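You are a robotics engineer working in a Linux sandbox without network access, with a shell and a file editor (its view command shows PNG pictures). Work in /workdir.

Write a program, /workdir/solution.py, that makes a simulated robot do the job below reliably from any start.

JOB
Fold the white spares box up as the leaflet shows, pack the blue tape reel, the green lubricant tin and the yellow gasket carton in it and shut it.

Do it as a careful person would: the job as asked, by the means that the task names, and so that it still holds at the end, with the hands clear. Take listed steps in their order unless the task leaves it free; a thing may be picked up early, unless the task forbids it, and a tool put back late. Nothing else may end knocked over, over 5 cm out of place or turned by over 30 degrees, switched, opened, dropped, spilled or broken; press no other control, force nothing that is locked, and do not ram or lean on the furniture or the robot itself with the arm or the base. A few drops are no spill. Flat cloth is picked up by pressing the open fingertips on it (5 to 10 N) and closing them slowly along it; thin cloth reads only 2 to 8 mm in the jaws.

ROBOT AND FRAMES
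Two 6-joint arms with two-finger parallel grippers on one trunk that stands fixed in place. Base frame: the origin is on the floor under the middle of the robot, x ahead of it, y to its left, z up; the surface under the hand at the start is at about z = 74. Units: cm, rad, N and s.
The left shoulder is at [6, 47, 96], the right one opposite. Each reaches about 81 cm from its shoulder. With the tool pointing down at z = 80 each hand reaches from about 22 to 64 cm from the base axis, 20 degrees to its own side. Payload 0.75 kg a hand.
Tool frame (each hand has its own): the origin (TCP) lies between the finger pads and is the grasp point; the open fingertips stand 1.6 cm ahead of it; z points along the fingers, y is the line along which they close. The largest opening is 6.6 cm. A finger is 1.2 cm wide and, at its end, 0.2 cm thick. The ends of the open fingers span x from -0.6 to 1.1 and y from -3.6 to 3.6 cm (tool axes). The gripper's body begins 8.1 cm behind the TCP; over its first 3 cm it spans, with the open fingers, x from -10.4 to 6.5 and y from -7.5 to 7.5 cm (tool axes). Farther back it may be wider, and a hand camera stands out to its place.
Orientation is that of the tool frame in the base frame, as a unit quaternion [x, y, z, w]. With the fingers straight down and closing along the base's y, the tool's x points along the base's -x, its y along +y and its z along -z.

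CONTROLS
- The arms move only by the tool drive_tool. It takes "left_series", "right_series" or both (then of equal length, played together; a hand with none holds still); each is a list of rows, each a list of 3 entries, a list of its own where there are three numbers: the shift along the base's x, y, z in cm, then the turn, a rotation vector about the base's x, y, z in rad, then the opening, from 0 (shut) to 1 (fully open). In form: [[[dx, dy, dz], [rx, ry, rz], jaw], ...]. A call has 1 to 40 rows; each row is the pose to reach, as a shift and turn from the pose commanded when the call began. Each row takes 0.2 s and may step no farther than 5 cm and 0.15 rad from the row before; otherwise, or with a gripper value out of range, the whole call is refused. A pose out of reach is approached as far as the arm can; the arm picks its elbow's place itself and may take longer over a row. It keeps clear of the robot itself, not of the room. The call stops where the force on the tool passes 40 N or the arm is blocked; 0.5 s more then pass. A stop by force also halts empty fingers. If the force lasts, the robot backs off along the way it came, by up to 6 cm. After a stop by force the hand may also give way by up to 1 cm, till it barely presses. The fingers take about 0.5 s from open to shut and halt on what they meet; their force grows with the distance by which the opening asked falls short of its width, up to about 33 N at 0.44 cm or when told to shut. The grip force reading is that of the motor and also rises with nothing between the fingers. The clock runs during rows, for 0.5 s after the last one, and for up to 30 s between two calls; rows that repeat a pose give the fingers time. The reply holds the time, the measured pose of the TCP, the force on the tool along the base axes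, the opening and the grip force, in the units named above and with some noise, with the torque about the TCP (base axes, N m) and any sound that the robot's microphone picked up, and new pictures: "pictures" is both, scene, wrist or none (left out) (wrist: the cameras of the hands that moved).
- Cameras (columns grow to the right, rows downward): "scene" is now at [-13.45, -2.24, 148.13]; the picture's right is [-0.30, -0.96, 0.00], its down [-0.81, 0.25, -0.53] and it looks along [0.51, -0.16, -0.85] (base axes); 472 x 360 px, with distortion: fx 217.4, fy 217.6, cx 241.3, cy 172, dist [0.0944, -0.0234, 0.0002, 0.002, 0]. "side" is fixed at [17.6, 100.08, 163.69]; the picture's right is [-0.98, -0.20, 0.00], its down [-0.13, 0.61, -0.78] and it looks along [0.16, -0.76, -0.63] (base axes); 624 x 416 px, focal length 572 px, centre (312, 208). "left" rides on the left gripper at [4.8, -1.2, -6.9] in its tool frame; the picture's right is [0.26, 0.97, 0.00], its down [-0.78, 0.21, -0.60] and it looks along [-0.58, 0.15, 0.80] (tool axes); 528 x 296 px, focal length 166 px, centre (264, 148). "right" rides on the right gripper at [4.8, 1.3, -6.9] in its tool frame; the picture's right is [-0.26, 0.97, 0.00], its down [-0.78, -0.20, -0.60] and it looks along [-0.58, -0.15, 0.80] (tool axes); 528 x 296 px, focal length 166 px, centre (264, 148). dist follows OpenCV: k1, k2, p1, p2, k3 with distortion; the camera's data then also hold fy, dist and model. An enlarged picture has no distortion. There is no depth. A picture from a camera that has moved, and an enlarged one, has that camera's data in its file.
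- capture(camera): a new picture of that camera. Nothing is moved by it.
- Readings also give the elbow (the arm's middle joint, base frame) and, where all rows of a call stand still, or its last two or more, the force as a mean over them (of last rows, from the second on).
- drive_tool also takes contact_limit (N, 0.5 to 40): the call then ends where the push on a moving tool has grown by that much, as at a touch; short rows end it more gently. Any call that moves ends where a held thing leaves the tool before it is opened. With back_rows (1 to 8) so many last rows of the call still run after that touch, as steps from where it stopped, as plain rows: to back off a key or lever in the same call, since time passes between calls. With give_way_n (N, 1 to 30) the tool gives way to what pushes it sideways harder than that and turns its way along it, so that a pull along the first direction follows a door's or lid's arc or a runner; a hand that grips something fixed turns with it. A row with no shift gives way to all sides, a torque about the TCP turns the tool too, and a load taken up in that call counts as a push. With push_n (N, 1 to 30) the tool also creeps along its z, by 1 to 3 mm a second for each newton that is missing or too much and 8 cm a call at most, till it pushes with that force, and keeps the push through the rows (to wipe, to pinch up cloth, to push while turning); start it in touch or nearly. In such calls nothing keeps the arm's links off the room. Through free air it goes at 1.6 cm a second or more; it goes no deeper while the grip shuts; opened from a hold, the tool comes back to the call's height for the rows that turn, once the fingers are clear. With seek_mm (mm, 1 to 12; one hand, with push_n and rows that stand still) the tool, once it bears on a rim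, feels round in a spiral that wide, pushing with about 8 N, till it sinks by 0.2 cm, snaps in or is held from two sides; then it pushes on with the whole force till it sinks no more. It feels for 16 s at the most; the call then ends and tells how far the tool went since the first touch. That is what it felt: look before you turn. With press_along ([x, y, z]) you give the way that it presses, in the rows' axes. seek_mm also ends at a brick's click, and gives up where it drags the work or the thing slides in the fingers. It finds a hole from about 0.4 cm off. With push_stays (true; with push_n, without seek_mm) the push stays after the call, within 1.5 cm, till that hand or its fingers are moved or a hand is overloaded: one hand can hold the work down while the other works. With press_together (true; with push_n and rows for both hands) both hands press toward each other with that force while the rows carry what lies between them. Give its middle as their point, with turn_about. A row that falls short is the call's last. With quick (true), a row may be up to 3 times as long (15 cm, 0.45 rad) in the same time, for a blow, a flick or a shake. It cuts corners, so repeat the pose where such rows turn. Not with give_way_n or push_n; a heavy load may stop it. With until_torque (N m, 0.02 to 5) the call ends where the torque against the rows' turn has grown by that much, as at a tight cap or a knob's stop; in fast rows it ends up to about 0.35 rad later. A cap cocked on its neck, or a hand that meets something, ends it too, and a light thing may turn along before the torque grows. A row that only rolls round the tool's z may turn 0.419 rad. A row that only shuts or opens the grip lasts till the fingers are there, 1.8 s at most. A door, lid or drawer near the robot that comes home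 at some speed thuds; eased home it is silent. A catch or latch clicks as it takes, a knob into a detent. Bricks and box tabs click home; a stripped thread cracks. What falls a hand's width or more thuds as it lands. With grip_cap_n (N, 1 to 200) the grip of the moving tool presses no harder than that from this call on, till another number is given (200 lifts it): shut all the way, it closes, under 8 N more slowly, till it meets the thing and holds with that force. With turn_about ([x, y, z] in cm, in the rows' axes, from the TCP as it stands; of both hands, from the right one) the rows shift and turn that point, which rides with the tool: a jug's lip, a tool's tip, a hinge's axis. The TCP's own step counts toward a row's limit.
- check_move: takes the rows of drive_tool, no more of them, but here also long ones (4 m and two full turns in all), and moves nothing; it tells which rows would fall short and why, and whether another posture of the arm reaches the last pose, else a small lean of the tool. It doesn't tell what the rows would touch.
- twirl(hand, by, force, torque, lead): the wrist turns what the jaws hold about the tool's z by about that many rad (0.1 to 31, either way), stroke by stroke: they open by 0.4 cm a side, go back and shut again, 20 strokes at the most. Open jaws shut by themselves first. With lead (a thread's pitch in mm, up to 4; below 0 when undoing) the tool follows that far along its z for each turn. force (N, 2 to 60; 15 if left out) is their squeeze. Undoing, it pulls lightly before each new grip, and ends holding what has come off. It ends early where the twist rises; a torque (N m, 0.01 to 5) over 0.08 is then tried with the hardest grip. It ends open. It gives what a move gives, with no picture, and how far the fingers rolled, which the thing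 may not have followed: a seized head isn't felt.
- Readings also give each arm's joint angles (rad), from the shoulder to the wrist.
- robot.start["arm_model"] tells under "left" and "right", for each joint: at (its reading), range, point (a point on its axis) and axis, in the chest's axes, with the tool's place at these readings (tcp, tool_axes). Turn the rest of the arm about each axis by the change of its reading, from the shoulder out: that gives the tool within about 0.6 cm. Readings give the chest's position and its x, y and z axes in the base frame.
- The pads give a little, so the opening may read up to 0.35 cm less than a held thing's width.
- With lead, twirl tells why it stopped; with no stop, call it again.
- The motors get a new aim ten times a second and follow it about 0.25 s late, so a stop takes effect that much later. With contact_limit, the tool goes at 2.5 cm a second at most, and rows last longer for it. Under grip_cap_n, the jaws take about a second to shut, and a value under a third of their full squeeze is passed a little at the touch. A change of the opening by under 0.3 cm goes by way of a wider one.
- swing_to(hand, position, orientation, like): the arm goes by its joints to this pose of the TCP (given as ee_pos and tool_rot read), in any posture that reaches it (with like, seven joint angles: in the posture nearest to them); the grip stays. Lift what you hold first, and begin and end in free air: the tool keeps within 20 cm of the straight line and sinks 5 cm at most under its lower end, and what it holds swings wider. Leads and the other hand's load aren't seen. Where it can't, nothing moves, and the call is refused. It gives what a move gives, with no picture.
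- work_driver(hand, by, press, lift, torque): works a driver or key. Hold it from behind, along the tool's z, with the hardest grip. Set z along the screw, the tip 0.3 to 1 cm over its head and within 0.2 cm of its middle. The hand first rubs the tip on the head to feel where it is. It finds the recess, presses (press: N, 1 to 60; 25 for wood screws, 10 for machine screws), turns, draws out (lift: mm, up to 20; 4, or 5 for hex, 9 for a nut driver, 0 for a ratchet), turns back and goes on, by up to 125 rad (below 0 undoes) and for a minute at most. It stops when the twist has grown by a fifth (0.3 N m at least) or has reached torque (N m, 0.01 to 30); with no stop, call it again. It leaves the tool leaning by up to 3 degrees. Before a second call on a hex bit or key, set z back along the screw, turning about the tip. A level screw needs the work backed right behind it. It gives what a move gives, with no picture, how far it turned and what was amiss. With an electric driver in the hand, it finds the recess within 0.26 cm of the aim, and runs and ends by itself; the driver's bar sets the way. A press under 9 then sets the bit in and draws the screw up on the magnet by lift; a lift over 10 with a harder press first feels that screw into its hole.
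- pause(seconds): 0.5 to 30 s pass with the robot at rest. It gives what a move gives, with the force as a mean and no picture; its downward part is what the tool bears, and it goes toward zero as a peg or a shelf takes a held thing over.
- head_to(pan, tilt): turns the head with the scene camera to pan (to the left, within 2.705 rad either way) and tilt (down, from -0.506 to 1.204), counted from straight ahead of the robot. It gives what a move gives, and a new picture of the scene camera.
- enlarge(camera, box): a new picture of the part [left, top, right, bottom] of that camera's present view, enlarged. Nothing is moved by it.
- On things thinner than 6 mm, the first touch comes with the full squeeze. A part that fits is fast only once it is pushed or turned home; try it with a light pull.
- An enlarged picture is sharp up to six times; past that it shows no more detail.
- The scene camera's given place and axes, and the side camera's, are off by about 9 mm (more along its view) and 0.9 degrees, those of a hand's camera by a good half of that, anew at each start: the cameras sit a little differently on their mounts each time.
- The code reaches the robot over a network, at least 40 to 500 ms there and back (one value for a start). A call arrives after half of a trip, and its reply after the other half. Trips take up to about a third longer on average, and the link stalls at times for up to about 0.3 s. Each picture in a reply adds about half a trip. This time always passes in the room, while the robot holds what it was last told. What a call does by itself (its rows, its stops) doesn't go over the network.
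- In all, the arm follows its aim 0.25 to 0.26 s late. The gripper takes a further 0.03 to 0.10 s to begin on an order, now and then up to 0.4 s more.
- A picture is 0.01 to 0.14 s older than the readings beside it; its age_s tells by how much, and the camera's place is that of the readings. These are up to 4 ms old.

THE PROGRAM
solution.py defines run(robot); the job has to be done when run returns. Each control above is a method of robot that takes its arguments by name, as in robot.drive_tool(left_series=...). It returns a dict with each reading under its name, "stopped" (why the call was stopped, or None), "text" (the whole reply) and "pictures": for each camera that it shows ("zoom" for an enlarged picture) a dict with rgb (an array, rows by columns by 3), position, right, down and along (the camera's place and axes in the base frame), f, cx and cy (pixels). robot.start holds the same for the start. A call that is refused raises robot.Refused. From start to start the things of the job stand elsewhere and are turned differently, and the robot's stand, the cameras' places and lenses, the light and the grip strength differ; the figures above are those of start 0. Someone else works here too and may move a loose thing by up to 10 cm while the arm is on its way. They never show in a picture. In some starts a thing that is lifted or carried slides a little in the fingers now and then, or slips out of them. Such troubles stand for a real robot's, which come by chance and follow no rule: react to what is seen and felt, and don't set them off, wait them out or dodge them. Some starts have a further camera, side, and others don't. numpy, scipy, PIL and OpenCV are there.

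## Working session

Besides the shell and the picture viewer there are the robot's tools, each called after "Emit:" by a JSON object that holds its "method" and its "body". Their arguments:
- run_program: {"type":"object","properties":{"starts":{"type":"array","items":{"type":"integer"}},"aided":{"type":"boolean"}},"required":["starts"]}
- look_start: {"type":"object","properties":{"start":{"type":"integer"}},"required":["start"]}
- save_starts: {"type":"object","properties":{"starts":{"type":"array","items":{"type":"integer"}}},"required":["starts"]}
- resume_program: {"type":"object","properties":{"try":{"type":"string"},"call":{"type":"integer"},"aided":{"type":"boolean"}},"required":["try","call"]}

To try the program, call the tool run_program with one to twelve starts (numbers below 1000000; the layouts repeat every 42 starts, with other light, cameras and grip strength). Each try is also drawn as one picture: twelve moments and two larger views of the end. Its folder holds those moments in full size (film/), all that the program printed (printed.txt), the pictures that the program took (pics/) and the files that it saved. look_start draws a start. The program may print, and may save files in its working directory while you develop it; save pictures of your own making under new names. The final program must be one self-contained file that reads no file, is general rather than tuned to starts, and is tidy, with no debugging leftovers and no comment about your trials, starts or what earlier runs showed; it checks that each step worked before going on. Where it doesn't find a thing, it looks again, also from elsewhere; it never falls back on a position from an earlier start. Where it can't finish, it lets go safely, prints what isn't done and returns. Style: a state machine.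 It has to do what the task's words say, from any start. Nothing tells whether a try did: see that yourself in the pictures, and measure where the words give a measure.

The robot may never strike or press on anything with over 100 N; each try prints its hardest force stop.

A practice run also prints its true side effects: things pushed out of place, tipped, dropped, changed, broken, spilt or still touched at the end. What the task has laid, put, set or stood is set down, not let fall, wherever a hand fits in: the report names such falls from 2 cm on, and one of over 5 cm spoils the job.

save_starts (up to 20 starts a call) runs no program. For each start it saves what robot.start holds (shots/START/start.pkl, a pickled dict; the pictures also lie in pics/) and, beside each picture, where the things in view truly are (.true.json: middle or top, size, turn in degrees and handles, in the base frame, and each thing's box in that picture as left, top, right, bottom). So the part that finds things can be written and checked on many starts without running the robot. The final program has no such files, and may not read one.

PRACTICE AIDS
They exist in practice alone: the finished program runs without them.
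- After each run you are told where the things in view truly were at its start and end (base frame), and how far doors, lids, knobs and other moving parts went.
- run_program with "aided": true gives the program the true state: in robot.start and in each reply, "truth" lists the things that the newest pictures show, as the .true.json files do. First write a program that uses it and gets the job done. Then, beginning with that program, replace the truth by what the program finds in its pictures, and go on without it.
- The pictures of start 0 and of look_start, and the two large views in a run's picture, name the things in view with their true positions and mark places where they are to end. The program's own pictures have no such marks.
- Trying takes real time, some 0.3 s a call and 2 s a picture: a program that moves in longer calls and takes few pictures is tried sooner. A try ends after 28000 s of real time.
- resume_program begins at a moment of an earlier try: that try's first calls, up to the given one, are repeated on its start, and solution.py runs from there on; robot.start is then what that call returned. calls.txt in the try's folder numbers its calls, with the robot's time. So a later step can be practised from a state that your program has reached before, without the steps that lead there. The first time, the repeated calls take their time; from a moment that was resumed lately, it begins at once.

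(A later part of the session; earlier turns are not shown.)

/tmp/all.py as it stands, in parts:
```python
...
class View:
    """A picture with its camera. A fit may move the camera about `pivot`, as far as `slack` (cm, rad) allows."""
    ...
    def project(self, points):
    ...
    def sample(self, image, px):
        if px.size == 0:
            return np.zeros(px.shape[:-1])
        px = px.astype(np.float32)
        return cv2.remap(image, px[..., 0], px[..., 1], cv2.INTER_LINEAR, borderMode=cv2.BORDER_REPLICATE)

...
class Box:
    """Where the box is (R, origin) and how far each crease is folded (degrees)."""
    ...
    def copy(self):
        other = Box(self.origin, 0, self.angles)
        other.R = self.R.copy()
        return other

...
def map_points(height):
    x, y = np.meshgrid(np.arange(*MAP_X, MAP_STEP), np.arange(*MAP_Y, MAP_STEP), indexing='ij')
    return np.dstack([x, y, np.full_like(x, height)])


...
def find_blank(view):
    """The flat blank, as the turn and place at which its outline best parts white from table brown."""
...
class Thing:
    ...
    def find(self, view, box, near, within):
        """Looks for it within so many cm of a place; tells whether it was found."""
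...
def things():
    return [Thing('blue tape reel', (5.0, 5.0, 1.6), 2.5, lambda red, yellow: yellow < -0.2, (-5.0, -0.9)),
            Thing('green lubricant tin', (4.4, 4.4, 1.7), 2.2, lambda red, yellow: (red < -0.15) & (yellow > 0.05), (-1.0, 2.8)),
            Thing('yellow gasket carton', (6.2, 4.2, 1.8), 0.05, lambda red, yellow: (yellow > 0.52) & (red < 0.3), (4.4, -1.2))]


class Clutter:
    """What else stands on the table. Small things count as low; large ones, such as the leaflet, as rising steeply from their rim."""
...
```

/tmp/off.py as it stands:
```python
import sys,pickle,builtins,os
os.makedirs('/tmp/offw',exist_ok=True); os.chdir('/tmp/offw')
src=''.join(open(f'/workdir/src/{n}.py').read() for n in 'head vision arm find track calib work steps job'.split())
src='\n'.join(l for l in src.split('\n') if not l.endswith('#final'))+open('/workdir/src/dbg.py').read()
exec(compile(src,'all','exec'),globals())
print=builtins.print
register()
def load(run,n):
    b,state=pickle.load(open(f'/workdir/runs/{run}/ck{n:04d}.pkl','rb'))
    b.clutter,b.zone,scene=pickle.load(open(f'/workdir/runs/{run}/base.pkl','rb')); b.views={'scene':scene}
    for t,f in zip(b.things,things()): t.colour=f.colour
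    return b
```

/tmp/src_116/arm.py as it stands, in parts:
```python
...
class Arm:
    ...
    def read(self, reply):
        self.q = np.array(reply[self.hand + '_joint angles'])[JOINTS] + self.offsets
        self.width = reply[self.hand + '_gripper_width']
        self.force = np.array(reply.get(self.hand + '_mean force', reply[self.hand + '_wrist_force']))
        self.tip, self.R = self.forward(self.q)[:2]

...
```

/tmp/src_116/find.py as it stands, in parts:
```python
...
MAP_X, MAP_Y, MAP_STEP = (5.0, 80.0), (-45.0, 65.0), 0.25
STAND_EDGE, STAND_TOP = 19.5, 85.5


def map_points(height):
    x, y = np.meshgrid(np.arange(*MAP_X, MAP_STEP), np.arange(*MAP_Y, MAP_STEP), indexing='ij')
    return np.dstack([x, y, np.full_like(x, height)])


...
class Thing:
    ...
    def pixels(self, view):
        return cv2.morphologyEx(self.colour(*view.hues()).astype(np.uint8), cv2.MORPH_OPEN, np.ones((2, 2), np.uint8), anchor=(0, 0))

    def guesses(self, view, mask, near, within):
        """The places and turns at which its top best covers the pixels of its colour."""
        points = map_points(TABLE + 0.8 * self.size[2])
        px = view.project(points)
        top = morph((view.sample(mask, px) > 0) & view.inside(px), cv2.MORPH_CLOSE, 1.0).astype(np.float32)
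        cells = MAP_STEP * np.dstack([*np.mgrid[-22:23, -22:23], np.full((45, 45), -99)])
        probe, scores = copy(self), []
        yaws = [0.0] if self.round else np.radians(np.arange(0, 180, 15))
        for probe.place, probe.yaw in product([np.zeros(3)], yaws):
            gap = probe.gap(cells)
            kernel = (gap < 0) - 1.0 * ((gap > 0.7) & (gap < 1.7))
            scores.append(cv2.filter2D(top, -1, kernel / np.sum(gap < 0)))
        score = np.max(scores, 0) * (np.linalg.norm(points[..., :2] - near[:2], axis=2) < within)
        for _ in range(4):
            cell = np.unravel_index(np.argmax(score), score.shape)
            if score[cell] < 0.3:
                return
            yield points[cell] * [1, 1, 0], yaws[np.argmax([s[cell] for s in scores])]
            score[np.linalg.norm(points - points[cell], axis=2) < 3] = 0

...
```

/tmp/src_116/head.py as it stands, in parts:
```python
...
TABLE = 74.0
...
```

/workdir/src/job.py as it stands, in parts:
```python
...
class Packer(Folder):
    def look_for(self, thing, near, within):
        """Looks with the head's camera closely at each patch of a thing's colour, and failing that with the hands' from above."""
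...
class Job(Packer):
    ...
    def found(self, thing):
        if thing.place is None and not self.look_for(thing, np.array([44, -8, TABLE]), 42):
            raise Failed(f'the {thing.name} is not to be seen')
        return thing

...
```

View /tmp/m.png

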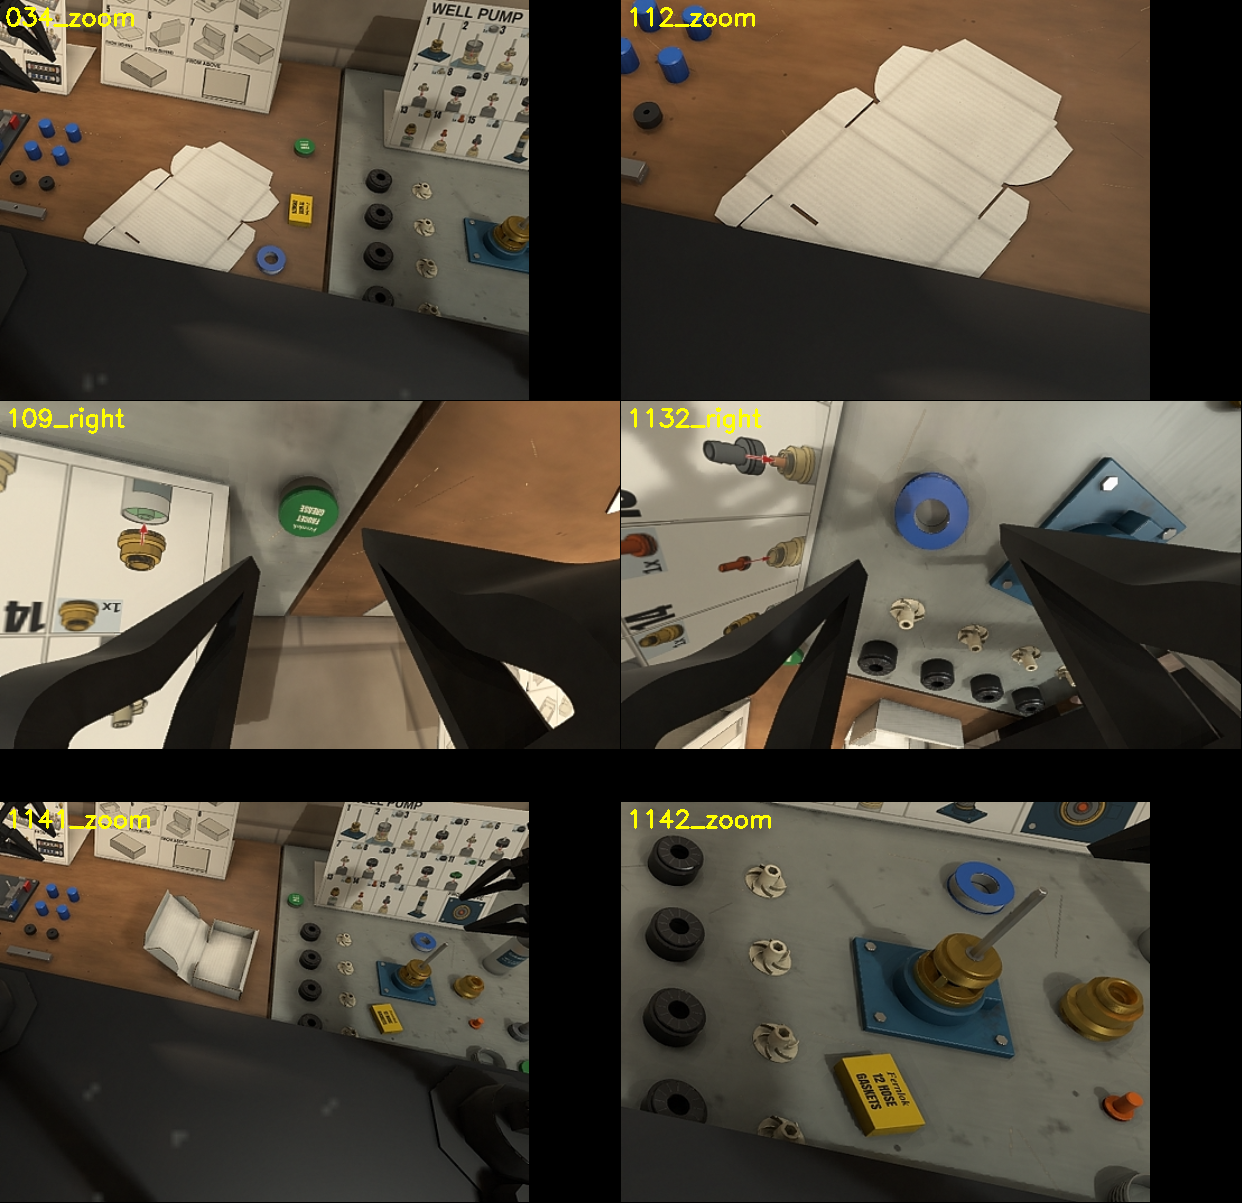

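```bash
cd /workdir; cat src/work.py; cat src/dbg.py; cat build.sh
```

```text
# ---------------------------------------------------------------- working at the box
TOO_DEAR = 25.0      # what a move may cost in awkward postures and tight gaps


def straddle(out, tilt, side, sway=0, swing=0):
    """Tool axes with the finger on this side of the tool toward `out`, and higher than the other by the tilt.

    The hand sways about the line of the tips and swings about the upright (degrees)."""
    t, s, w = np.radians([tilt, sway, swing])
    y = out * np.cos(t) + UP * np.sin(t)
    z = turn(y * s) @ (out * np.sin(t) - UP * np.cos(t))
    return turn(UP * w) @ np.c_[np.cross(side * y, z), side * y, z]


def finger_at(point, R, finger, width=OPENING):
    """The pose in which the fingertip on this side is at the point."""
    return point - finger * width / 2 * R[:, 1], R


def back_off(pose, by):
    return pose[0] - by * pose[1][:, 2], pose[1]


def raised(pose, by):
    return pose[0] + by * UP, pose[1]


def lifted(posture, by):
    """The posture with the hand about so many cm higher, by the shoulder alone."""
    return posture - by * np.array([0, 0.02, 0, 0, 0, 0])


class Bench:
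    """The robot together with what it knows of the box. Places are in the box frame unless named otherwise."""

    def __init__(self, robot):
        self.robot = robot
        self.rig = Rig(robot)
        self.left, self.right = (self.rig.arms[h] for h in HANDS)
        self.box = self.cal = self.clutter = self.scene = None
        self.things, self.views, self.attempts, self.too_dear = things(), {}, Counter(), TOO_DEAR
        self.chance = np.random.default_rng(0)
        self.outcomes, self.fixed, self.stale = [], {}, False      # what the last step may have done to the creases; those that are fast

    def rest(self, arm):
        """The posture in which an arm is out of the way and its camera looks at the work place from the side."""
        side = 1 if arm is self.left else -1
        return arm.posture(np.array([32, 2 + 36 * side, 105.0]), axes(lean(39, [0.1, -side]), [-0.1, side, 0]))

    def park(self, *arms):
        for arm in arms or (self.left, self.right):
            if np.abs(arm.goal - self.rest(arm)).max() > 0.15:
                self.travel(arm, self.rest(arm), OPENING)

    def capture(self, arm):
        return self.robot.capture(camera=arm.hand)['pictures'][arm.hand]

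    def enlarge(self, points, margin=10, camera='scene'):
        px, size = self.views[camera].project(points), np.array(self.views[camera].rgb.shape[1::-1])
        low = np.clip(px.min(0) - margin, 0, size - 30)
        high = np.clip(px.max(0) + margin, low + 30, size)
        return self.robot.enlarge(camera=camera, box=[int(v) for v in (*low, *high)])['pictures']['zoom']

    def sights(self, points, margin, arms):
        """Close views of these points from the head and from the hands at rest."""
        views = [self.cal.scene_view(self.enlarge(points, margin))]
        for arm in arms:
            if arm.hand not in self.views:
                self.views[arm.hand] = arm.view(self.capture(arm))
            views.append(arm.view(self.enlarge(points, margin, arm.hand), slack=(1.0, 0.03)))
        return [Sight(view, self.clutter) for view in views]

    def look(self):
        """Finds the box's place and creases anew; where it is not as expected, it looks again, more widely and for any state."""
        self.park()
        best = (0.45, None, None)
        for margin, within, scattered in ((8, PUSHED, 0), (8, 2, 0), (20, 2, 60), (30, PUSHED, 60), (70, 24, 0)):
            wide = within > PUSHED
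            points = np.vstack([self.box.copy().bend(outcome).outline() for outcome in [{}] + self.outcomes])
            loose = [h for h in HINGES if abs(self.box.angles[h]) > 5 and h not in self.fixed]
            unsure = [h for h in HINGES if any(h in outcome for outcome in self.outcomes)] or loose
            outcomes = (self.outcomes + [{h: self.box.angles[h] for h in loose}] * wide
                        + [{h: self.chance.uniform(*RANGES[h[:4]]) for h in unsure} for _ in range(scattered)])
            sights = self.sights(points, margin, (self.left, self.right) if outcomes else ())
            box, share = track(self.box, sights, outcomes, loose, within)
            print('   track', within, scattered, round(share, 2))  #dev
            if np.linalg.norm(box.origin - self.box.origin) > 5 and not wide:
                self.box = box if share > 0.4 else self.box
            elif share > best[0]:
                best = (share, box, sights[0].view)
            if best[0] > 0.55:
                break
        if best[1] is None:
            raise Failed('the box is not to be made out')
        self.box, self.scene, self.outcomes, self.stale = *best[1:], [], False

    def calibrate(self):
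        """Finds the blank, with the head turned another way at each attempt, and measures the arms and cameras on it."""
        rig, pan = self.rig, (0.25, 0.05, 0.45)[self.attempts['blank'] % 3]
        self.attempts['blank'] += 1
        self.park()
        self.views = {'scene': View(rig.take(self.robot.head_to(pan=pan, tilt=0.95))['pictures']['scene'])}
        self.box = find_blank(self.views['scene'])
        outline = np.c_[SAMPLES[:, 1:3], np.zeros(len(SAMPLES))]
        self.cal = cal = Calibration(rig, self.box, self.enlarge(self.box.world(outline)))
        if not cal.refine([0]):
            raise Failed('the blank is not to be seen')
        for arm in rig.arms.values():
            mounts = []
            for q in cal.postures(arm, 5):
                rig.follow(arm, [q], step=3.5, hold=1, pictures='wrist')
                cal.add(arm, rig.reply['pictures'][arm.hand])
                if len(mounts) < 2:
                    pic = self.robot.enlarge(camera=arm.hand, box=[164, 60, 364, 172])['pictures']['zoom']
                    mount, share = camera_on_fingers(arm, pic)
                    if share > 0.85:
                        mounts.append(mount)
                        cal.fingers[arm.hand] = np.mean(mounts, 0)
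                cal.refine([len(cal.shots) - 1])
            self.park(arm)
        seen = Counter(arm for arm, _, _ in cal.refine())
        print('calibrated', list(seen.values()))  #dev
        if min(seen[self.left], seen[self.right]) < 3:
            raise Failed("the hands' cameras do not make out the blank")

    # -- poses in the box frame
    def pose(self, tip, R=None):
        return self.box.world(tip), None if R is None else self.box.R @ R

    def tip(self, arm, finger=0):
        return self.box.local(arm.finger(finger))

    def other(self, arm):
        return self.right if arm is self.left else self.left

    def gap(self, points, but=None):
        """How far points of the base frame are from the clutter and from the things that lie outside the box."""
        if self.clutter is None:
            return np.full(len(points), np.inf)
        others = [thing for thing in self.things if thing is not but and thing.place is not None and not thing.inside]
        return np.min([thing.gap(points) for thing in others + [self.clutter]], 0)

    def card_cost(self, *boxes):
        """What it costs to have the box lie like this, near the clutter or the robot's stand."""
        points = np.vstack([box.outline() for box in boxes])
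        stand = np.maximum(points[:, 0] - STAND_EDGE + 2.0, TABLE + 3.0 - points[:, 2])
        return np.exp((1.2 - min(self.gap(points).min(), stand.min())) / 0.6)

    def hand_cost(self, poses, card, shape=HAND):
        """What it costs to have the hand in these poses, near the table, the stand, the clutter or the card's points."""
        poses = [self.pose(*pose) for pose in poses]
        around = self.gap(np.vstack([tip + shape @ R.T for tip, R in poses])).min()
        return np.exp((1.0 - min(around + 0.3, *(min(clearance(*pose), block_gap(card, pose)) for pose in poses))) / 0.35)

    def arm_cost(self, arm, poses):
        """How badly the arm would do with these poses, and its postures in them."""
        path = [arm.posture(*self.pose(*poses[0]))]
        for pose in poses[1:]:
            path.append(None if path[-1] is None else arm.solve(*self.pose(*pose), path[-1]))
        if path[-1] is None:
            return np.inf, None
        q = np.array(path)
        margins = np.abs(arm.limits - q[..., None]).min(2) / [0.05, 0.06, 0.1, 0.2, 0.1, 0.3]
        costs = (3 * np.exp(-margins).sum(1) + np.exp((0.65 - q[:, 2]) / 0.15) + np.exp((0.3 - np.abs(q[:, 4])) / 0.1)
                 + (q[:, 3] / 2) ** 2)
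        return costs.max() + 0.5 * np.abs(np.diff(q[:, 3])).sum(), q

    def rank(self, options, card, count=1, shape=HAND):
        """The cheapest of the options (cost, arm, poses, choice), each as (cost, arm, poses, choice, postures)."""
        options = sorted(((cost + self.hand_cost(poses, card, shape), *rest, poses, choice) for cost, *rest, poses, choice in options),
                         key=lambda o: o[0])
        best = []
        for cost, arm, poses, choice in options:
            if cost > (best[-1][0] if len(best) == count else self.too_dear):
                break
            more, path = self.arm_cost(arm, poses)
            if cost + more < self.too_dear:
                best = sorted(best + [(cost + more, arm, poses, choice, path)], key=lambda o: o[0])[:count]
        return best

    def arm_gap(self, arm, q, width, other_q, other_width):
        """How far two arms in these postures stay apart."""
        a, b = arm.forward(q), self.other(arm).forward(other_q)
        forearms = [np.linspace(m[2][2], m[2][4], 9) for m in (a, b)]
        return min(hand_gap(a[:2], width, b[:2], other_width), block_gap(forearms[0], b[:2]) - 4, block_gap(forearms[1], a[:2]) - 4,
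                   np.linalg.norm(forearms[0][:, None] - forearms[1], axis=2).min() - 8)

    def room(self, arm, q, width, card):
        """How far the arm in this posture stays from everything."""
        other, pose = self.other(arm), arm.forward(q)[:2]
        return min(clearance(*pose), block_gap(card, pose, np.vstack([BLOCKS, finger_blocks(width)])), pose[0][2] - TABLE - 2.5,
                   self.gap(pose[0] + HAND @ pose[1].T).min(), self.arm_gap(arm, q, width, other.q, other.width))

    def travel(self, arm, q, width=None):
        """Goes by the joints to a posture in free air, by way of higher ones if need be."""
        width = arm.jaw * OPENING if width is None else width
        card = self.box.outline() if self.box else np.zeros((1, 3))
        wide = max(width, arm.width)

        ways = [[q]] + [[lifted(arm.goal, by), lifted(q, by), q] for by in (5, 10, 18)]
        ways += [[lifted(arm.goal, by), self.rest(arm), lifted(q, by), q] for by in (0, 10)]
        needed = min(1.5, self.room(arm, q, wide, card) - 0.3, self.room(arm, arm.goal, wide, card) - 0.3)
        best = (-np.inf, None)
        for way in ways:
            stops = [arm.goal] + way
            room = min(self.room(arm, p, wide, card) for a, b in zip(stops, stops[1:])
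                       for p in np.linspace(a, b, int(np.abs(b - a).max() / 0.1) + 2))
            best = max(best, (room, way), key=lambda b: b[0])
            if room >= needed:
                break
        if best[0] < 0.8: print('   travel via', len(best[1]), round(best[0], 1), round(needed, 1))  #dev
        stopped = self.rig.follow(arm, best[1], step=3.5, width=width, push=np.zeros(3), hold=1)
        self.rig.anchor(arm)
        if stopped:
            raise Failed(f'the {arm.hand} hand met something on its way')

    def go(self, arm, *poses, **options):
        return self.rig.move(arm, *[self.pose(*pose) for pose in poses], **options)

    def trace(self, arm, poses, widths=None, pushes=None, **options):
        """Goes through poses that lie close together, each with its opening and push."""
        path = [arm.goal]
        for pose in poses:
            path.append(self.rig.line(arm, [self.pose(*pose)], path[-1])[-1])
        return self.rig.follow(arm, path[1:], width=widths, push=None if pushes is None else pushes @ self.box.R.T, **options)

    def together(self, *moves):
        """Takes each (arm, pose, push) a short way at the same time."""
        return self.rig.play({arm: self.rig.rows(arm, self.rig.line(arm, [self.pose(*pose)]), arm.jaw * OPENING, self.box.R @ push, 0.5)
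                              for arm, pose, push in moves})

    def bear(self, arm, force, finger=0, **options):
        return self.rig.bear(arm, self.box.R @ np.array(force, float), finger, **options)

    def let_set(self, seconds=4):
        """Holds a fold still, so that the crease takes its set."""
        self.rig.take(self.robot.pause(seconds=seconds))

    def leave(self, arm, by=6.0):
        """Draws the hand back along its fingers and up; where the wrist allows no more, the shoulder lifts it."""
        self.rig.anchor(arm)
        path, back = [arm.goal], -arm.R[:, 2]
        with suppress(Failed):
            for place in np.linspace(0.5 * (UP + back), by * (0.6 * UP + 0.7 * back), 5):
                path += self.rig.line(arm, [(arm.tip + place, None)], path[-1])
        short = (arm.tip + by * (0.6 * UP + 0.7 * back) - arm.forward(path[-1])[0])[2]
        self.rig.follow(arm, path[1:] + [lifted(path[-1], short)], step=2, push=np.zeros(3))


import pickle, os, sys, time, builtins, traceback
np.set_printoptions(precision=2,suppress=True,linewidth=200)
RESUME=None; QUIET=True; STOP=None; VISION=False; WRIST=True; SHOW=False
_log=[]
def print(*a,**k):
    if not _log: _log.append(open('log.txt','w'))
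    builtins.print(*a,**k,file=_log[0],flush=True)
def save(o,n): pickle.dump(o,open(n+'.pkl','wb'))
def truth(r):
    t=r.get('truth') or []
    return {x['name']:x for x in (t['things'] if isinstance(t,dict) else t)}
SHORT={'back wall':'back','left back ear':'earBL','right back ear':'earBR','left front ear':'earFL','right front ear':'earFR','left side':'sideL','right side':'sideR','lid':'lid','left lid wing':'wingL','right lid wing':'wingR','front wall':'front','wall top':'top','inner wall':'inner','lid flap':'flap'}
def hinges(T): return {SHORT[n[17:]]:t for n,t in T.items() if 'now' in t and 'spares' in n}
def true_box(T,angles,z):
    t=T['white spares box']; A=dict(angles); H=hinges(T); A.update({k:h['now'] for k,h in H.items()})
    ax=[np.arctan2(x['axis'][1],x['axis'][0])-np.arctan2(*PANELS[k][2][::-1]) for k,x in H.items() if k in('back','front','lid','flap')+(('sideL','sideR') if t['tilt']<10 else ())]
    yaw=np.angle(np.mean(np.exp(1j*np.array(ax)))) if ax else np.radians(t['yaw'])
    A['tilt']=A['back'] if t['tilt']>12 else 0
    b=Box([0,0,z],yaw,A); b.origin[:2]=(t['centre']-b.R@folded(A,'base',0,0))[:2]
    return b
class Dev(Job):
    watch=(); off=None
    def calibrate(s):
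        s.cams={k:{a:(b if a!='rgb' else b[...,:0]) for a,b in v.items()} for k,v in s.robot.start['pictures'].items()}; s.shown={}; s.now={}
        Job.calibrate(s)
        T=s.robot.T
        if T: s.off=(s.box.origin-true_box(T,{},0).origin)*[1,1,0]
        print('box',s.off,s.box.origin,np.degrees(s.box.yaw).round(1),'side' in s.cams)
    def log(s,a,m=''):
        print(m,a.hand[0],*([s.tip(a,-1),s.tip(a,1)] if a.width>0.7 else [s.tip(a)]),'goal',s.box.local(a.forward(a.goal)[0]),'F',(s.box.R.T@a.force).round(0),'w',a.width,'ff',s.rig.reply[a.hand+'_finger_force'])
    def check(s,t):
        x=s.robot.T.get(t.name)
        print('   thing',t.name,t.place,t.misfits,*([] if x is None or t.place is None else ['err',(t.place-x['centre']-s.off)[:2],0 if t.round else round((np.degrees(t.yaw)-x['yaw']+90)%180-90),'local',s.box.local(t.place)]))
    def see(s,at=(0,0,2),rad=16,cam='side'):
        v=View({**s.cams[cam],'rgb':np.zeros(s.cams[cam]['rgb'].shape[:2]+(3,),np.uint8)}) if cam=='side' else s.views['scene']
        P=s.box.world(at); q=v.project(P); w=v.f[0]*rad/((P-v.eye)@v.R[:,2]); H,W=v.rgb.shape[:2]; h=w*H/W
        x=np.clip(q[0],w,W-w); y=np.clip(q[1],h,H-h)
        r=s.robot.enlarge(camera=cam,box=[int(x-w),int(y-h),int(x+w),int(y+h)]); s.tell(truth(r)); return r
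    def tell(s,T):
        b=T.get('white spares box'); now={k:h['now'] for k,h in hinges(T).items()}; s.now.update(now)
        if T: print('   see',s.robot.n,b and (b['centre'],b['yaw'],b['tilt']),' '.join(f'{k} {now[k]:.0f}' for k in HINGES if k in now and (k in s.unsure or abs(now[k]-s.shown.get(k,0))>2.5)))
        s.shown.update({k:v for k,v in now.items() if abs(v-s.shown.get(k,0))>2.5})
    def peek(s,at=(0,0,2),rad=17):
        if not QUIET: s.see(at,rad,'side' if 'side' in s.cams else 'scene')
    @property
    def unsure(s): return [h for h in HINGES if any(h in o for o in s.outcomes)]
    def sights(s,points,margin,arms):
        out=Job.sights(s,points,margin,arms); s.shots.append([{**{k:v for k,v in vars(x.view).items() if k in('R','eye','f','c','slack','pivot')},'png':cv2.imencode('.png',x.view.rgb)[1]} for x in out]); return out
    def look(s):
        before=(s.box.copy(),list(s.outcomes)); s.robot.T={}; s.shots=[]; unsure=s.unsure
        if unsure and s.off is not None:
            for k in unsure:
                if k not in hinges(s.robot.T):
                    P=s.box.world(folded(s.box.angles,k,*np.mean(PANELS[k][3],0))); s.enlarge(P+[[3,3,3],[-3,-3,-3],[3,-3,3],[-3,3,3]],4)
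        s.park(); n=s.robot.n; t0=time.process_time(); lost=False
        try: Job.look(s)
        except Failed:
            if VISION is True: raise
            lost=True
        T=s.robot.T; s.outcomes=before[1]; s.tell(T); s.outcomes=[]; s.stale=False
        tb=true_box(T,{**s.box.angles,**{k:h['now'] for k,h in hinges(T).items()}},s.box.origin[2]) if 'white spares box' in T else None
        if tb: tb.origin+=s.off
        pack=lambda b:b and (b.origin,b.yaw,b.angles)
        save(dict(n=n,before=pack(before[0]),outcomes=before[1],fixed=s.fixed,true=pack(tb),got=pack(s.box),listed=list(hinges(T)),shots=s.shots,T=T),f'look{n:04d}')
        if tb:
            e=s.box.spot-tb.spot; e[2]=(e[2]+180)%360-180; bad={k:round(s.box.angles[k]-tb.angles[k]) for k in hinges(T) if abs(s.box.angles[k]-tb.angles[k])>3}
            gross=lost or np.abs(e/[1.0,1.0,12,12]).max()>1 or max([abs(v) for k,v in bad.items() if k not in('top','inner','flap')],default=0)>16
            print('   VISION','GROSS' if gross else 'err',e.round(1),bad,f'{time.process_time()-t0:.0f}s')
            if (gross and VISION=='rescue') or not VISION: s.box=tb
        else: print('   got',s.box.spot.round(1),{k:round(s.box.angles[k]) for k in unsure})
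    def turn(s,state):
        print(f'== {state} call {s.robot.n} t {s.rig.reply["time"]:.0f} real {time.time()-s.robot.t0:.0f} spot',s.box and s.box.spot.round(1))
        if s.clutter is not None and not os.path.exists('base.pkl'): save((s.clutter,s.zone,s.views['scene']),'base')
        if s.cal: s.cal.shots=[]
        keep=s.robot,s.clutter,getattr(s,'zone',None),s.views,s.rig.reply,s.scene; s.shots=[]
        s.robot=s.rig.robot=s.clutter=s.zone=s.views=s.scene=None; s.rig.reply={k:v for k,v in keep[4].items() if k!='pictures'}
        col=[t.colour for t in s.things]
        for t in s.things: t.colour=None
        save((s,state),f'ck{keep[0].n:04d}')
        for t,c in zip(s.things,col): t.colour=c
        s.robot,s.clutter,s.zone,s.views,s.rig.reply,s.scene=keep; s.rig.robot=s.robot
        if STOP and STOP(s,state): s.finish(state,{}); raise Halt()
    def finish(s,state,turns):
        builtins.print(state,'real',round(time.time()-s.robot.t0),' '.join(f'{k}{v}' for k,v in turns.items()))
class Halt(Exception): pass
class Tap:
    def __init__(s,robot,n=0): s.r=robot; s.n=n; s.start=robot.start; s.Refused=robot.Refused; s.T=truth(robot.start); s.t0=time.time()
    def __getattr__(s,k):
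        f=getattr(s.r,k)
        def g(**a):
            s.n+=1; r=f(**a); s.T.update(truth(r))
            for l in r.get('text','').split('\n'):
                if k!='check_move' and any(w in l for w in ('sound','hear','click','thud','short','reach','meet')): print('   SOUND',s.n,l[:200])
            if r.get('stopped'): print('   STOP',s.n,r['stopped'][:110])
            return r
        return g
def register():
    import types
    m=sys.modules['sol']=types.ModuleType('sol')
    for k,v in list(globals().items()):
        if isinstance(v,type) and v.__module__ in (__name__,'sol'): v.__module__='sol'; setattr(m,k,v)
def begin(robot):
    register()
    if RESUME is None: return Dev(Tap(robot)),'survey'
    def ck(r): return pickle.load(open(f'/workdir/runs/{r[0]}/ck{r[1]:04d}.pkl','rb'))
    R=min(RESUME,key=lambda r:abs(ck(r)[0].rig.reply['time']-robot.start['time'])); n=R[1]; print('resume',R)
    b,state=ck(R); b.clutter,b.zone,scene=pickle.load(open(f'/workdir/runs/{R[0]}/base.pkl','rb')); b.views={'scene':scene}
    for t,f in zip(b.things,things()): t.colour=f.colour
    b.robot=b.rig.robot=Tap(robot,n); b.rig.take(robot.start); b.stale=True
    for a in (b.left,b.right): b.rig.anchor(a)
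    for t,f in zip(b.things,things()): t.slot=f.slot
    return b,state if len(R)==2 else R[2]
_run=run
def run(robot):
    try: _run(robot)
    except Halt: pass
    except Exception:
        print(traceback.format_exc()); builtins.print('CRASH',traceback.format_exc()[-300:])
#!/bin/bash
# build.sh            -> final program;  build.sh dev [settings] -> development build
cd /workdir
cat src/head.py src/vision.py src/arm.py src/find.py src/track.py src/calib.py src/work.py src/steps.py src/job.py > /tmp/all.py
if [ -n "$1" ]; then grep -v '#final$' /tmp/all.py > solution.py; cat src/dbg.py >> solution.py; shift; for l in "$@"; do echo "$l" >> solution.py; done
else grep -v '#dev$' /tmp/all.py | sed 's/  #final$//' > solution.py; fi
python3 -c "import ast;ast.parse(open('/workdir/solution.py').read())"
```

```bash
cd /workdir; sed -n 100,175p src/vision.py; cat runs/116_start170/pics/034_zoom.json; echo; cat /tmp/c.py; grep -n "^HAND\|^BODY\|^BLOCKS" -A3 src/arm.py | head -40; ls runs | grep -c start; ls -d runs/115_* runs/114_* runs/113_* 2>/dev/null | tr '\n' ' '; nproc
```

```text
    hit[..., 2] = 1
    return np.where(np.all(hit @ HALF_PLANES < 0.05, 2) & (s > 0), s, np.inf).T


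# ---------------------------------------------------------------- cameras
class View:
    """A picture with its camera. A fit may move the camera about `pivot`, as far as `slack` (cm, rad) allows."""

    def __init__(self, pic, slack=(1e-3, 1e-5), pivot=None):
        self.rgb = np.asarray(pic['rgb'])
        self.R = Rot.from_matrix(np.c_[pic['right'], pic['down'], pic['along']]).as_matrix()
        self.eye = np.array(pic['position'], float)
        self.f = np.array([pic['f'], pic.get('fy', pic['f'])])
        self.c = np.array([pic['cx'], pic['cy']]) - 0.5
        self.dist = pic.get('dist')
        self.slack, self.wood_edge = slack, -np.inf
        self.pivot = self.eye.copy() if pivot is None else np.array(pivot, float)
        self.twist = np.zeros(6)
        log = np.log(self.rgb.astype(np.float32) + 6)
        self.light = cv2.GaussianBlur((log[..., 1] + log[..., 2]) / 2, (0, 0), 0.7)
        self.brown = cv2.GaussianBlur(log[..., 0] - log[..., 2], (0, 0), 1.0)
        self.white = np.percentile(self.light[::2, ::2], 97)
        self.tint = np.median(self.brown[self.light > self.white - 0.35])
        robot = (self.light < self.white - np.where(self.brown < self.tint + 0.2, 1.0, 1.9)).astype(np.uint8)
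        robot = cv2.morphologyEx(robot, cv2.MORPH_OPEN, np.ones((7, 7), np.uint8))
        self.hidden = cv2.dilate(robot, np.ones((5, 5), np.uint8)).astype(np.float32)

    def hues(self):
        """How much redder than green and greener than blue each pixel is, beyond the picture's own cast."""
        log = cv2.GaussianBlur(np.log(self.rgb.astype(np.float32) + 6), (0, 0), 0.6)
        red, yellow = log[..., 0] - log[..., 1], log[..., 1] - log[..., 2]
        pale = (np.abs(red - 0.02) < 0.12) & (np.abs(yellow - 0.07) < 0.15) & (self.rgb.min(2) > 90) & (self.rgb.max(2) < 250)
        return (red - np.median(red[pale]), yellow - np.median(yellow[pale])) if pale.sum() > 300 else (red - 0.02, yellow - 0.07)

    def pose(self):
        R = turn(self.twist[3:])
        return R @ self.R, self.pivot + self.twist[:3] + R @ (self.eye - self.pivot)

    def project(self, points):
        R, eye = self.pose()
        d = (np.asarray(points, float) - eye) @ R
        z = np.maximum(d[..., 2], 1e-3)
        x, y = d[..., 0] / z, d[..., 1] / z
        if self.dist is not None:
            k1, k2, p1, p2, k3 = self.dist
            r = np.minimum(x * x + y * y, 3.0)
            g = 1 + r * (k1 + r * (k2 + r * k3))
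            x, y = x * g + 2 * p1 * x * y + p2 * (r + 2 * x * x), y * g + p1 * (r + 2 * y * y) + 2 * p2 * x * y
        return np.stack([x, y], -1) * self.f + self.c

    def on_table(self, points):
        """Where the table is behind these points."""
        eye = self.pose()[1]
        return eye + (points - eye) * ((TABLE - eye[2]) / (points[..., 2:] - eye[2]))

    def over_wood(self, points):
        return self.on_table(points)[..., 1] > self.wood_edge

    def sample(self, image, px):
        if px.size == 0:
            return np.zeros(px.shape[:-1])
        px = px.astype(np.float32)
        return cv2.remap(image, px[..., 0], px[..., 1], cv2.INTER_LINEAR, borderMode=cv2.BORDER_REPLICATE)

    def inside(self, px, margin=2):
        h, w = self.rgb.shape[:2]
        return (px[..., 0] > margin) & (px[..., 0] < w - 1 - margin) & (px[..., 1] > margin) & (px[..., 1] < h - 1 - margin)


class Box:
    """Where the box is (R, origin) and how far each crease is folded (degrees)."""

    def __init__(self, origin, yaw, angles=None):
        self.origin = np.array(origin, float)
        self.R = turn([0, 0, yaw])
        self.angles = dict.fromkeys(HINGES + ['tilt'], 0.0)
{"position": [-12.94, 1.99, 148.6], "right": [0.2481, -0.9687, 0.0], "down": [-0.7877, -0.2018, -0.5821], "along": [0.5639, 0.1445, -0.8131], "f": 399.8, "cx": 183.6, "cy": 169.8, "age_s": 0.028}
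exec(open('/tmp/off.py').read())
import glob
from multiprocessing import Pool
class Got(Exception): pass
def sim(a):
    run,seed=a
    n=int(sorted(glob.glob(f'/workdir/runs/{run}/ck*.pkl'))[1][-8:-4]); b=load(run,n)
    rng=np.random.default_rng(seed); out=[]; globals()['print']=lambda *a,**k:None
    t=b.things[2]
    if seed==0 and '155' in run: t.place=np.array([64.5,11.42,74.]); t.yaw=np.radians(-32)
    if seed:
        pl,sp=b.free_places(t); pl=pl[(np.linalg.norm(pl-t.place,axis=1)<10)]
        if len(pl): t.place=pl[rng.integers(len(pl))]
        t.yaw=rng.uniform(0,3.14)
    start=(t.place.round()[:2].tolist(),round(np.degrees(t.yaw)))
    def park(*a): raise Got()
    b.park=park
    def do(step):
        try:
            for _ in step: pass
        except Got:
            tb=sys.exc_info()[2]; L={}
            while tb: L.update(tb.tb_frame.f_locals) if tb.tb_frame.f_code.co_name in('move','slide','fetch') else 0; tb=tb.tb_next
            th=L['thing']
            if 'force' in L: th.place=th.place+L['way']; out.append(f"F{L['arm'].hand[0]}{th.place.round()[:2]}")
            else: th.place=L['place']; th.yaw+=L['spin']; out.append(f"{th.name[0]}{L['arm'].hand[0]}{th.place.round()[:2]}{L['cost']:.0f}")
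    b.do=do
    for i in range(18):
        try:
            if b.clear()=='sides': return 'ok  ',run,seed,start,' '.join(out)
            b.too_dear=TOO_DEAR
        except NoWay: out.append('x'); b.too_dear=min(3*b.too_dear,9*TOO_DEAR)
    return 'FAIL',run,seed,start,' '.join(out)
runs=[d.split('/')[-1] for d in sorted(glob.glob('/workdir/runs/115_*'))]
jobs=[(r,s) for r in runs for s in (range(10) if r[-3:] in('151','155','t11') else range(2))]
with Pool(os.cpu_count()) as p: R=p.map(sim,jobs,1)
for r in R:
    if r[0]=='FAIL' or r[4].count('[')>3 or 'x' in r[4]: builtins.print(*r[:4],r[4][:170])
builtins.print(len(R),sum(r[0]=='FAIL' for r in R))
229
runs/113_start151 runs/114_start151 runs/115_start11 runs/115_start14 runs/115_start141 runs/115_start151 runs/115_start155 runs/115_start159 runs/115_start16 runs/115_start163 runs/115_start2 runs/115_start3 runs/115_start6 runs/115_start9 2
```

```bash
cd /workdir; grep -n "HAND =\|BODY\|BLOCKS =\|def hand_shape" -A2 src/head.py src/arm.py | cut -c1-170 | head -30; cat > /tmp/k.py <<'E'
exec(open('/tmp/off.py').read())
import json
def pic(run,n):
    p=json.load(open(f'/workdir/runs/{run}/pics/{n}.json')); p['rgb']=cv2.imread(f'/workdir/runs/{run}/pics/{n}.png')[...,::-1]; return p
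import glob
T=[]
for d in sorted(glob.glob('/workdir/runs/115_*')):
    c,_,_=pickle.load(open(d+'/base.pkl','rb'))
    im=np.dstack([c.low==0,c.tall<=0,~c.seen]).astype(np.uint8)*255
    T.append(np.ascontiguousarray(im[::-1,::-1])); cv2.putText(T[-1],d[-8:]+f' {c.wood_edge:.0f}',(5,290),0,0.8,(255,255,255),2)
v=View(pic('116_start170','034_zoom')); box=find_blank(v); th=things()
for t in th: builtins.print(t.find(v,box,np.array([44,0,TABLE]),42),t.place)
c=Clutter(v,box,th)
T[-1]=np.ascontiguousarray((np.dstack([c.low==0,c.tall<=0,~c.seen]).astype(np.uint8)*255)[::-1,::-1])
T[-2]=np.ascontiguousarray(v.sample(v.rgb[...,::-1].copy(),v.project(map_points(TABLE)))[::-1,::-1])
cv2.imwrite('/tmp/m.png',cv2.resize(np.vstack([np.hstack(T[i:i+3]) for i in range(0,12,3)]),None,fx=0.8,fy=0.8))
E
python3 /tmp/k.py
```

```text
True [26.41 -0.   74.  ]
True [55.12 -2.59 74.  ]
True [38.43 -3.84 74.  ]
```

View /tmp/m.png

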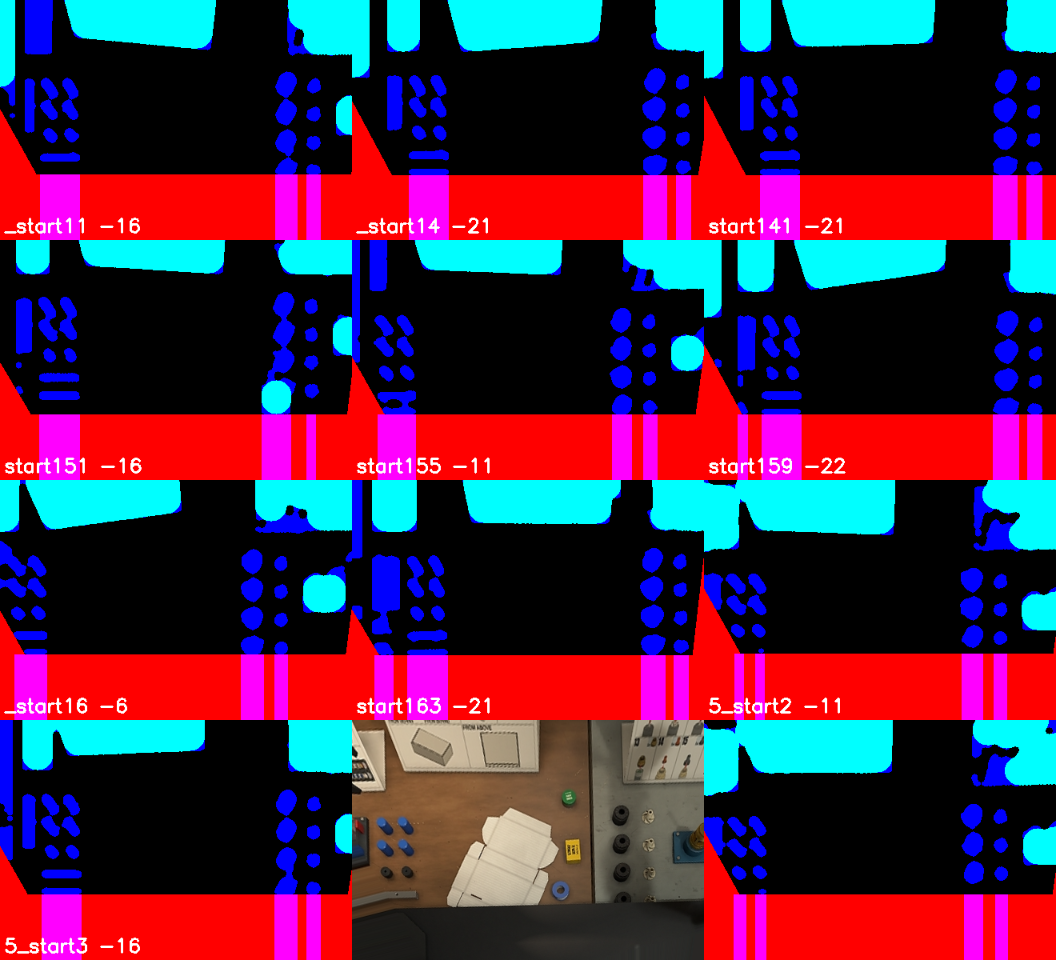

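```bash
cd /workdir; grep -n "PUSHED" src/{head,vision,arm,find,track,calib}.py | cut -c1-170; python3 - <<'E'
import re
p='/workdir/src/find.py'; s=open(p).read()
s=s.replace("""def map_points(height):
    x, y = np.meshgrid(np.arange(*MAP_X, MAP_STEP), np.arange(*MAP_Y, MAP_STEP), indexing='ij')
""","""def map_points(height, across=MAP_Y):
    x, y = np.meshgrid(np.arange(*MAP_X, MAP_STEP), np.arange(*across, MAP_STEP), indexing='ij')
""")
s=s.replace("""STAND_EDGE, STAND_TOP = 19.5, 85.5
""","""SEARCH_Y = (MAP_Y[0] - 13, MAP_Y[1])      # a thing that was put aside may be moved off the map
STAND_EDGE, STAND_TOP = 19.5, 85.5
""")
s=s.replace("points = map_points(TABLE + 0.8 * self.size[2])","points = map_points(TABLE + 0.8 * self.size[2], SEARCH_Y)")
open(p,'w').write(s)
p='/workdir/src/job.py'; s=open(p).read()
s=s.replace("self.look_for(thing, np.array([44, -8, TABLE]), 42)","self.look_for(thing, np.array([44, -11, TABLE]), 45)")
open(p,'w').write(s)
E
cat > /tmp/k.py <<'E'
exec(open('/tmp/off.py').read())
import json,glob
P=builtins.print
def pic(run,n):
    p=json.load(open(f'/workdir/runs/{run}/pics/{n}.json')); p['rgb']=cv2.imread(f'/workdir/runs/{run}/pics/{n}.png')[...,::-1]; return p
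box=Box([35,1.5,74],0); near=np.array([44,-11,TABLE])
for n in ['1141_zoom','1157_zoom','1142_zoom','1147_right','1150_left','1153_right','1156_left']:
    v=View(pic('116_start170',n))
    for t in things():
        r=45 if 'zoom' in n else 60
        g=[p[:2].round().tolist() for p,_ in t.guesses(v,t.pixels(v),near,r)]
        P(n,t.name[:6],g,t.find(v,box,near,r),t.place,t.misfits)
for f in sorted(glob.glob('/workdir/runs/115_start2/ck*.pkl')):
    b,state=pickle.load(open(f,'rb'))
    if state=='pack': P(f,[t.place for t in b.things])
E
python3 /tmp/k.py
```

```text
src/track.py:8:PUSHED = 11      # how far the box may have been moved between two looks
src/track.py:68:    turns = np.arange(-180, 180, 5) if within > PUSHED else np.arange(-16, 17, 4)
1141_zoom blue t [[54.0, -48.0], [37.0, -44.0], [41.0, -37.0], [37.0, -38.0]] True [ 54.12 -47.53  74.  ] [0.21, 0.52, 0.43, 0.54]
1141_zoom green  [[60.0, -14.0]] True [ 60.47 -14.08  74.  ] [0.14]
1141_zoom yellow [[28.0, -36.0], [43.0, -43.0], [42.0, -54.0], [41.0, -41.0]] True [ 28.88 -35.59  74.  ] [0.11, 0.27, 0.36, 0.52]
1157_zoom blue t [[54.0, -48.0], [37.0, -44.0], [42.0, -37.0], [37.0, -38.0]] True [ 54.12 -47.53  74.  ] [0.21, 0.56, 0.5, 0.47]
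1157_zoom green  [[60.0, -14.0]] True [ 60.44 -14.05  74.  ] [0.13]
1157_zoom yellow [[28.0, -36.0], [43.0, -43.0], [42.0, -55.0], [40.0, -42.0]] True [ 28.87 -35.62  74.  ] [0.12, 0.26, 0.35, 0.46]
1142_zoom blue t [[53.0, -47.0], [37.0, -45.0], [42.0, -37.0], [37.0, -38.0]] True [ 53.35 -47.16  74.  ] [0.2, 0.53, 0.5, 0.48]
1142_zoom green  [] False None []
1142_zoom yellow [[28.0, -36.0], [41.0, -54.0], [42.0, -43.0], [44.0, -45.0]] True [ 28.65 -35.73  74.  ] [0.05, 0.47, 0.25, 0.27]
1147_right blue t [[34.0, -36.0], [41.0, 49.0]] False None [0.63, 0.62]
1147_right green  [] False None []
1147_right yellow [[26.0, -34.0], [24.0, -35.0], [29.0, -33.0]] True [ 26.17 -34.31  74.  ] [0.11, 0.4, 0.48]
1150_left blue t [[35.0, -42.0], [40.0, -41.0], [35.0, -46.0], [40.0, -44.0]] False None [0.39, 0.39, 0.66, 0.51]
1150_left green  [] False None []
1150_left yellow [[27.0, -40.0], [24.0, -41.0], [26.0, -43.0], [36.0, -50.0]] False None [0.35, 0.45, 0.39, 0.56]
1153_right blue t [[40.0, -37.0], [41.0, -43.0]] False None [0.55, 0.53]
1153_right green  [] False None []
1153_right yellow [[37.0, -43.0], [38.0, -53.0], [36.0, -46.0], [38.0, -40.0]] True [ 36.39 -43.38  74.  ] [0.29, 0.63, 0.44, 0.54]
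1156_left blue t [[40.0, 44.0], [46.0, 44.0], [41.0, -54.0], [40.0, 49.0]] False None [0.34, 0.42, 0.42, 0.63]
1156_left green  [[59.0, -18.0]] True [ 59.17 -19.14  74.  ] [0.25]
1156_left yellow [[36.0, -55.0], [36.0, -58.0]] True [ 35.64 -59.79  74.  ] [0.45, 0.25]
```

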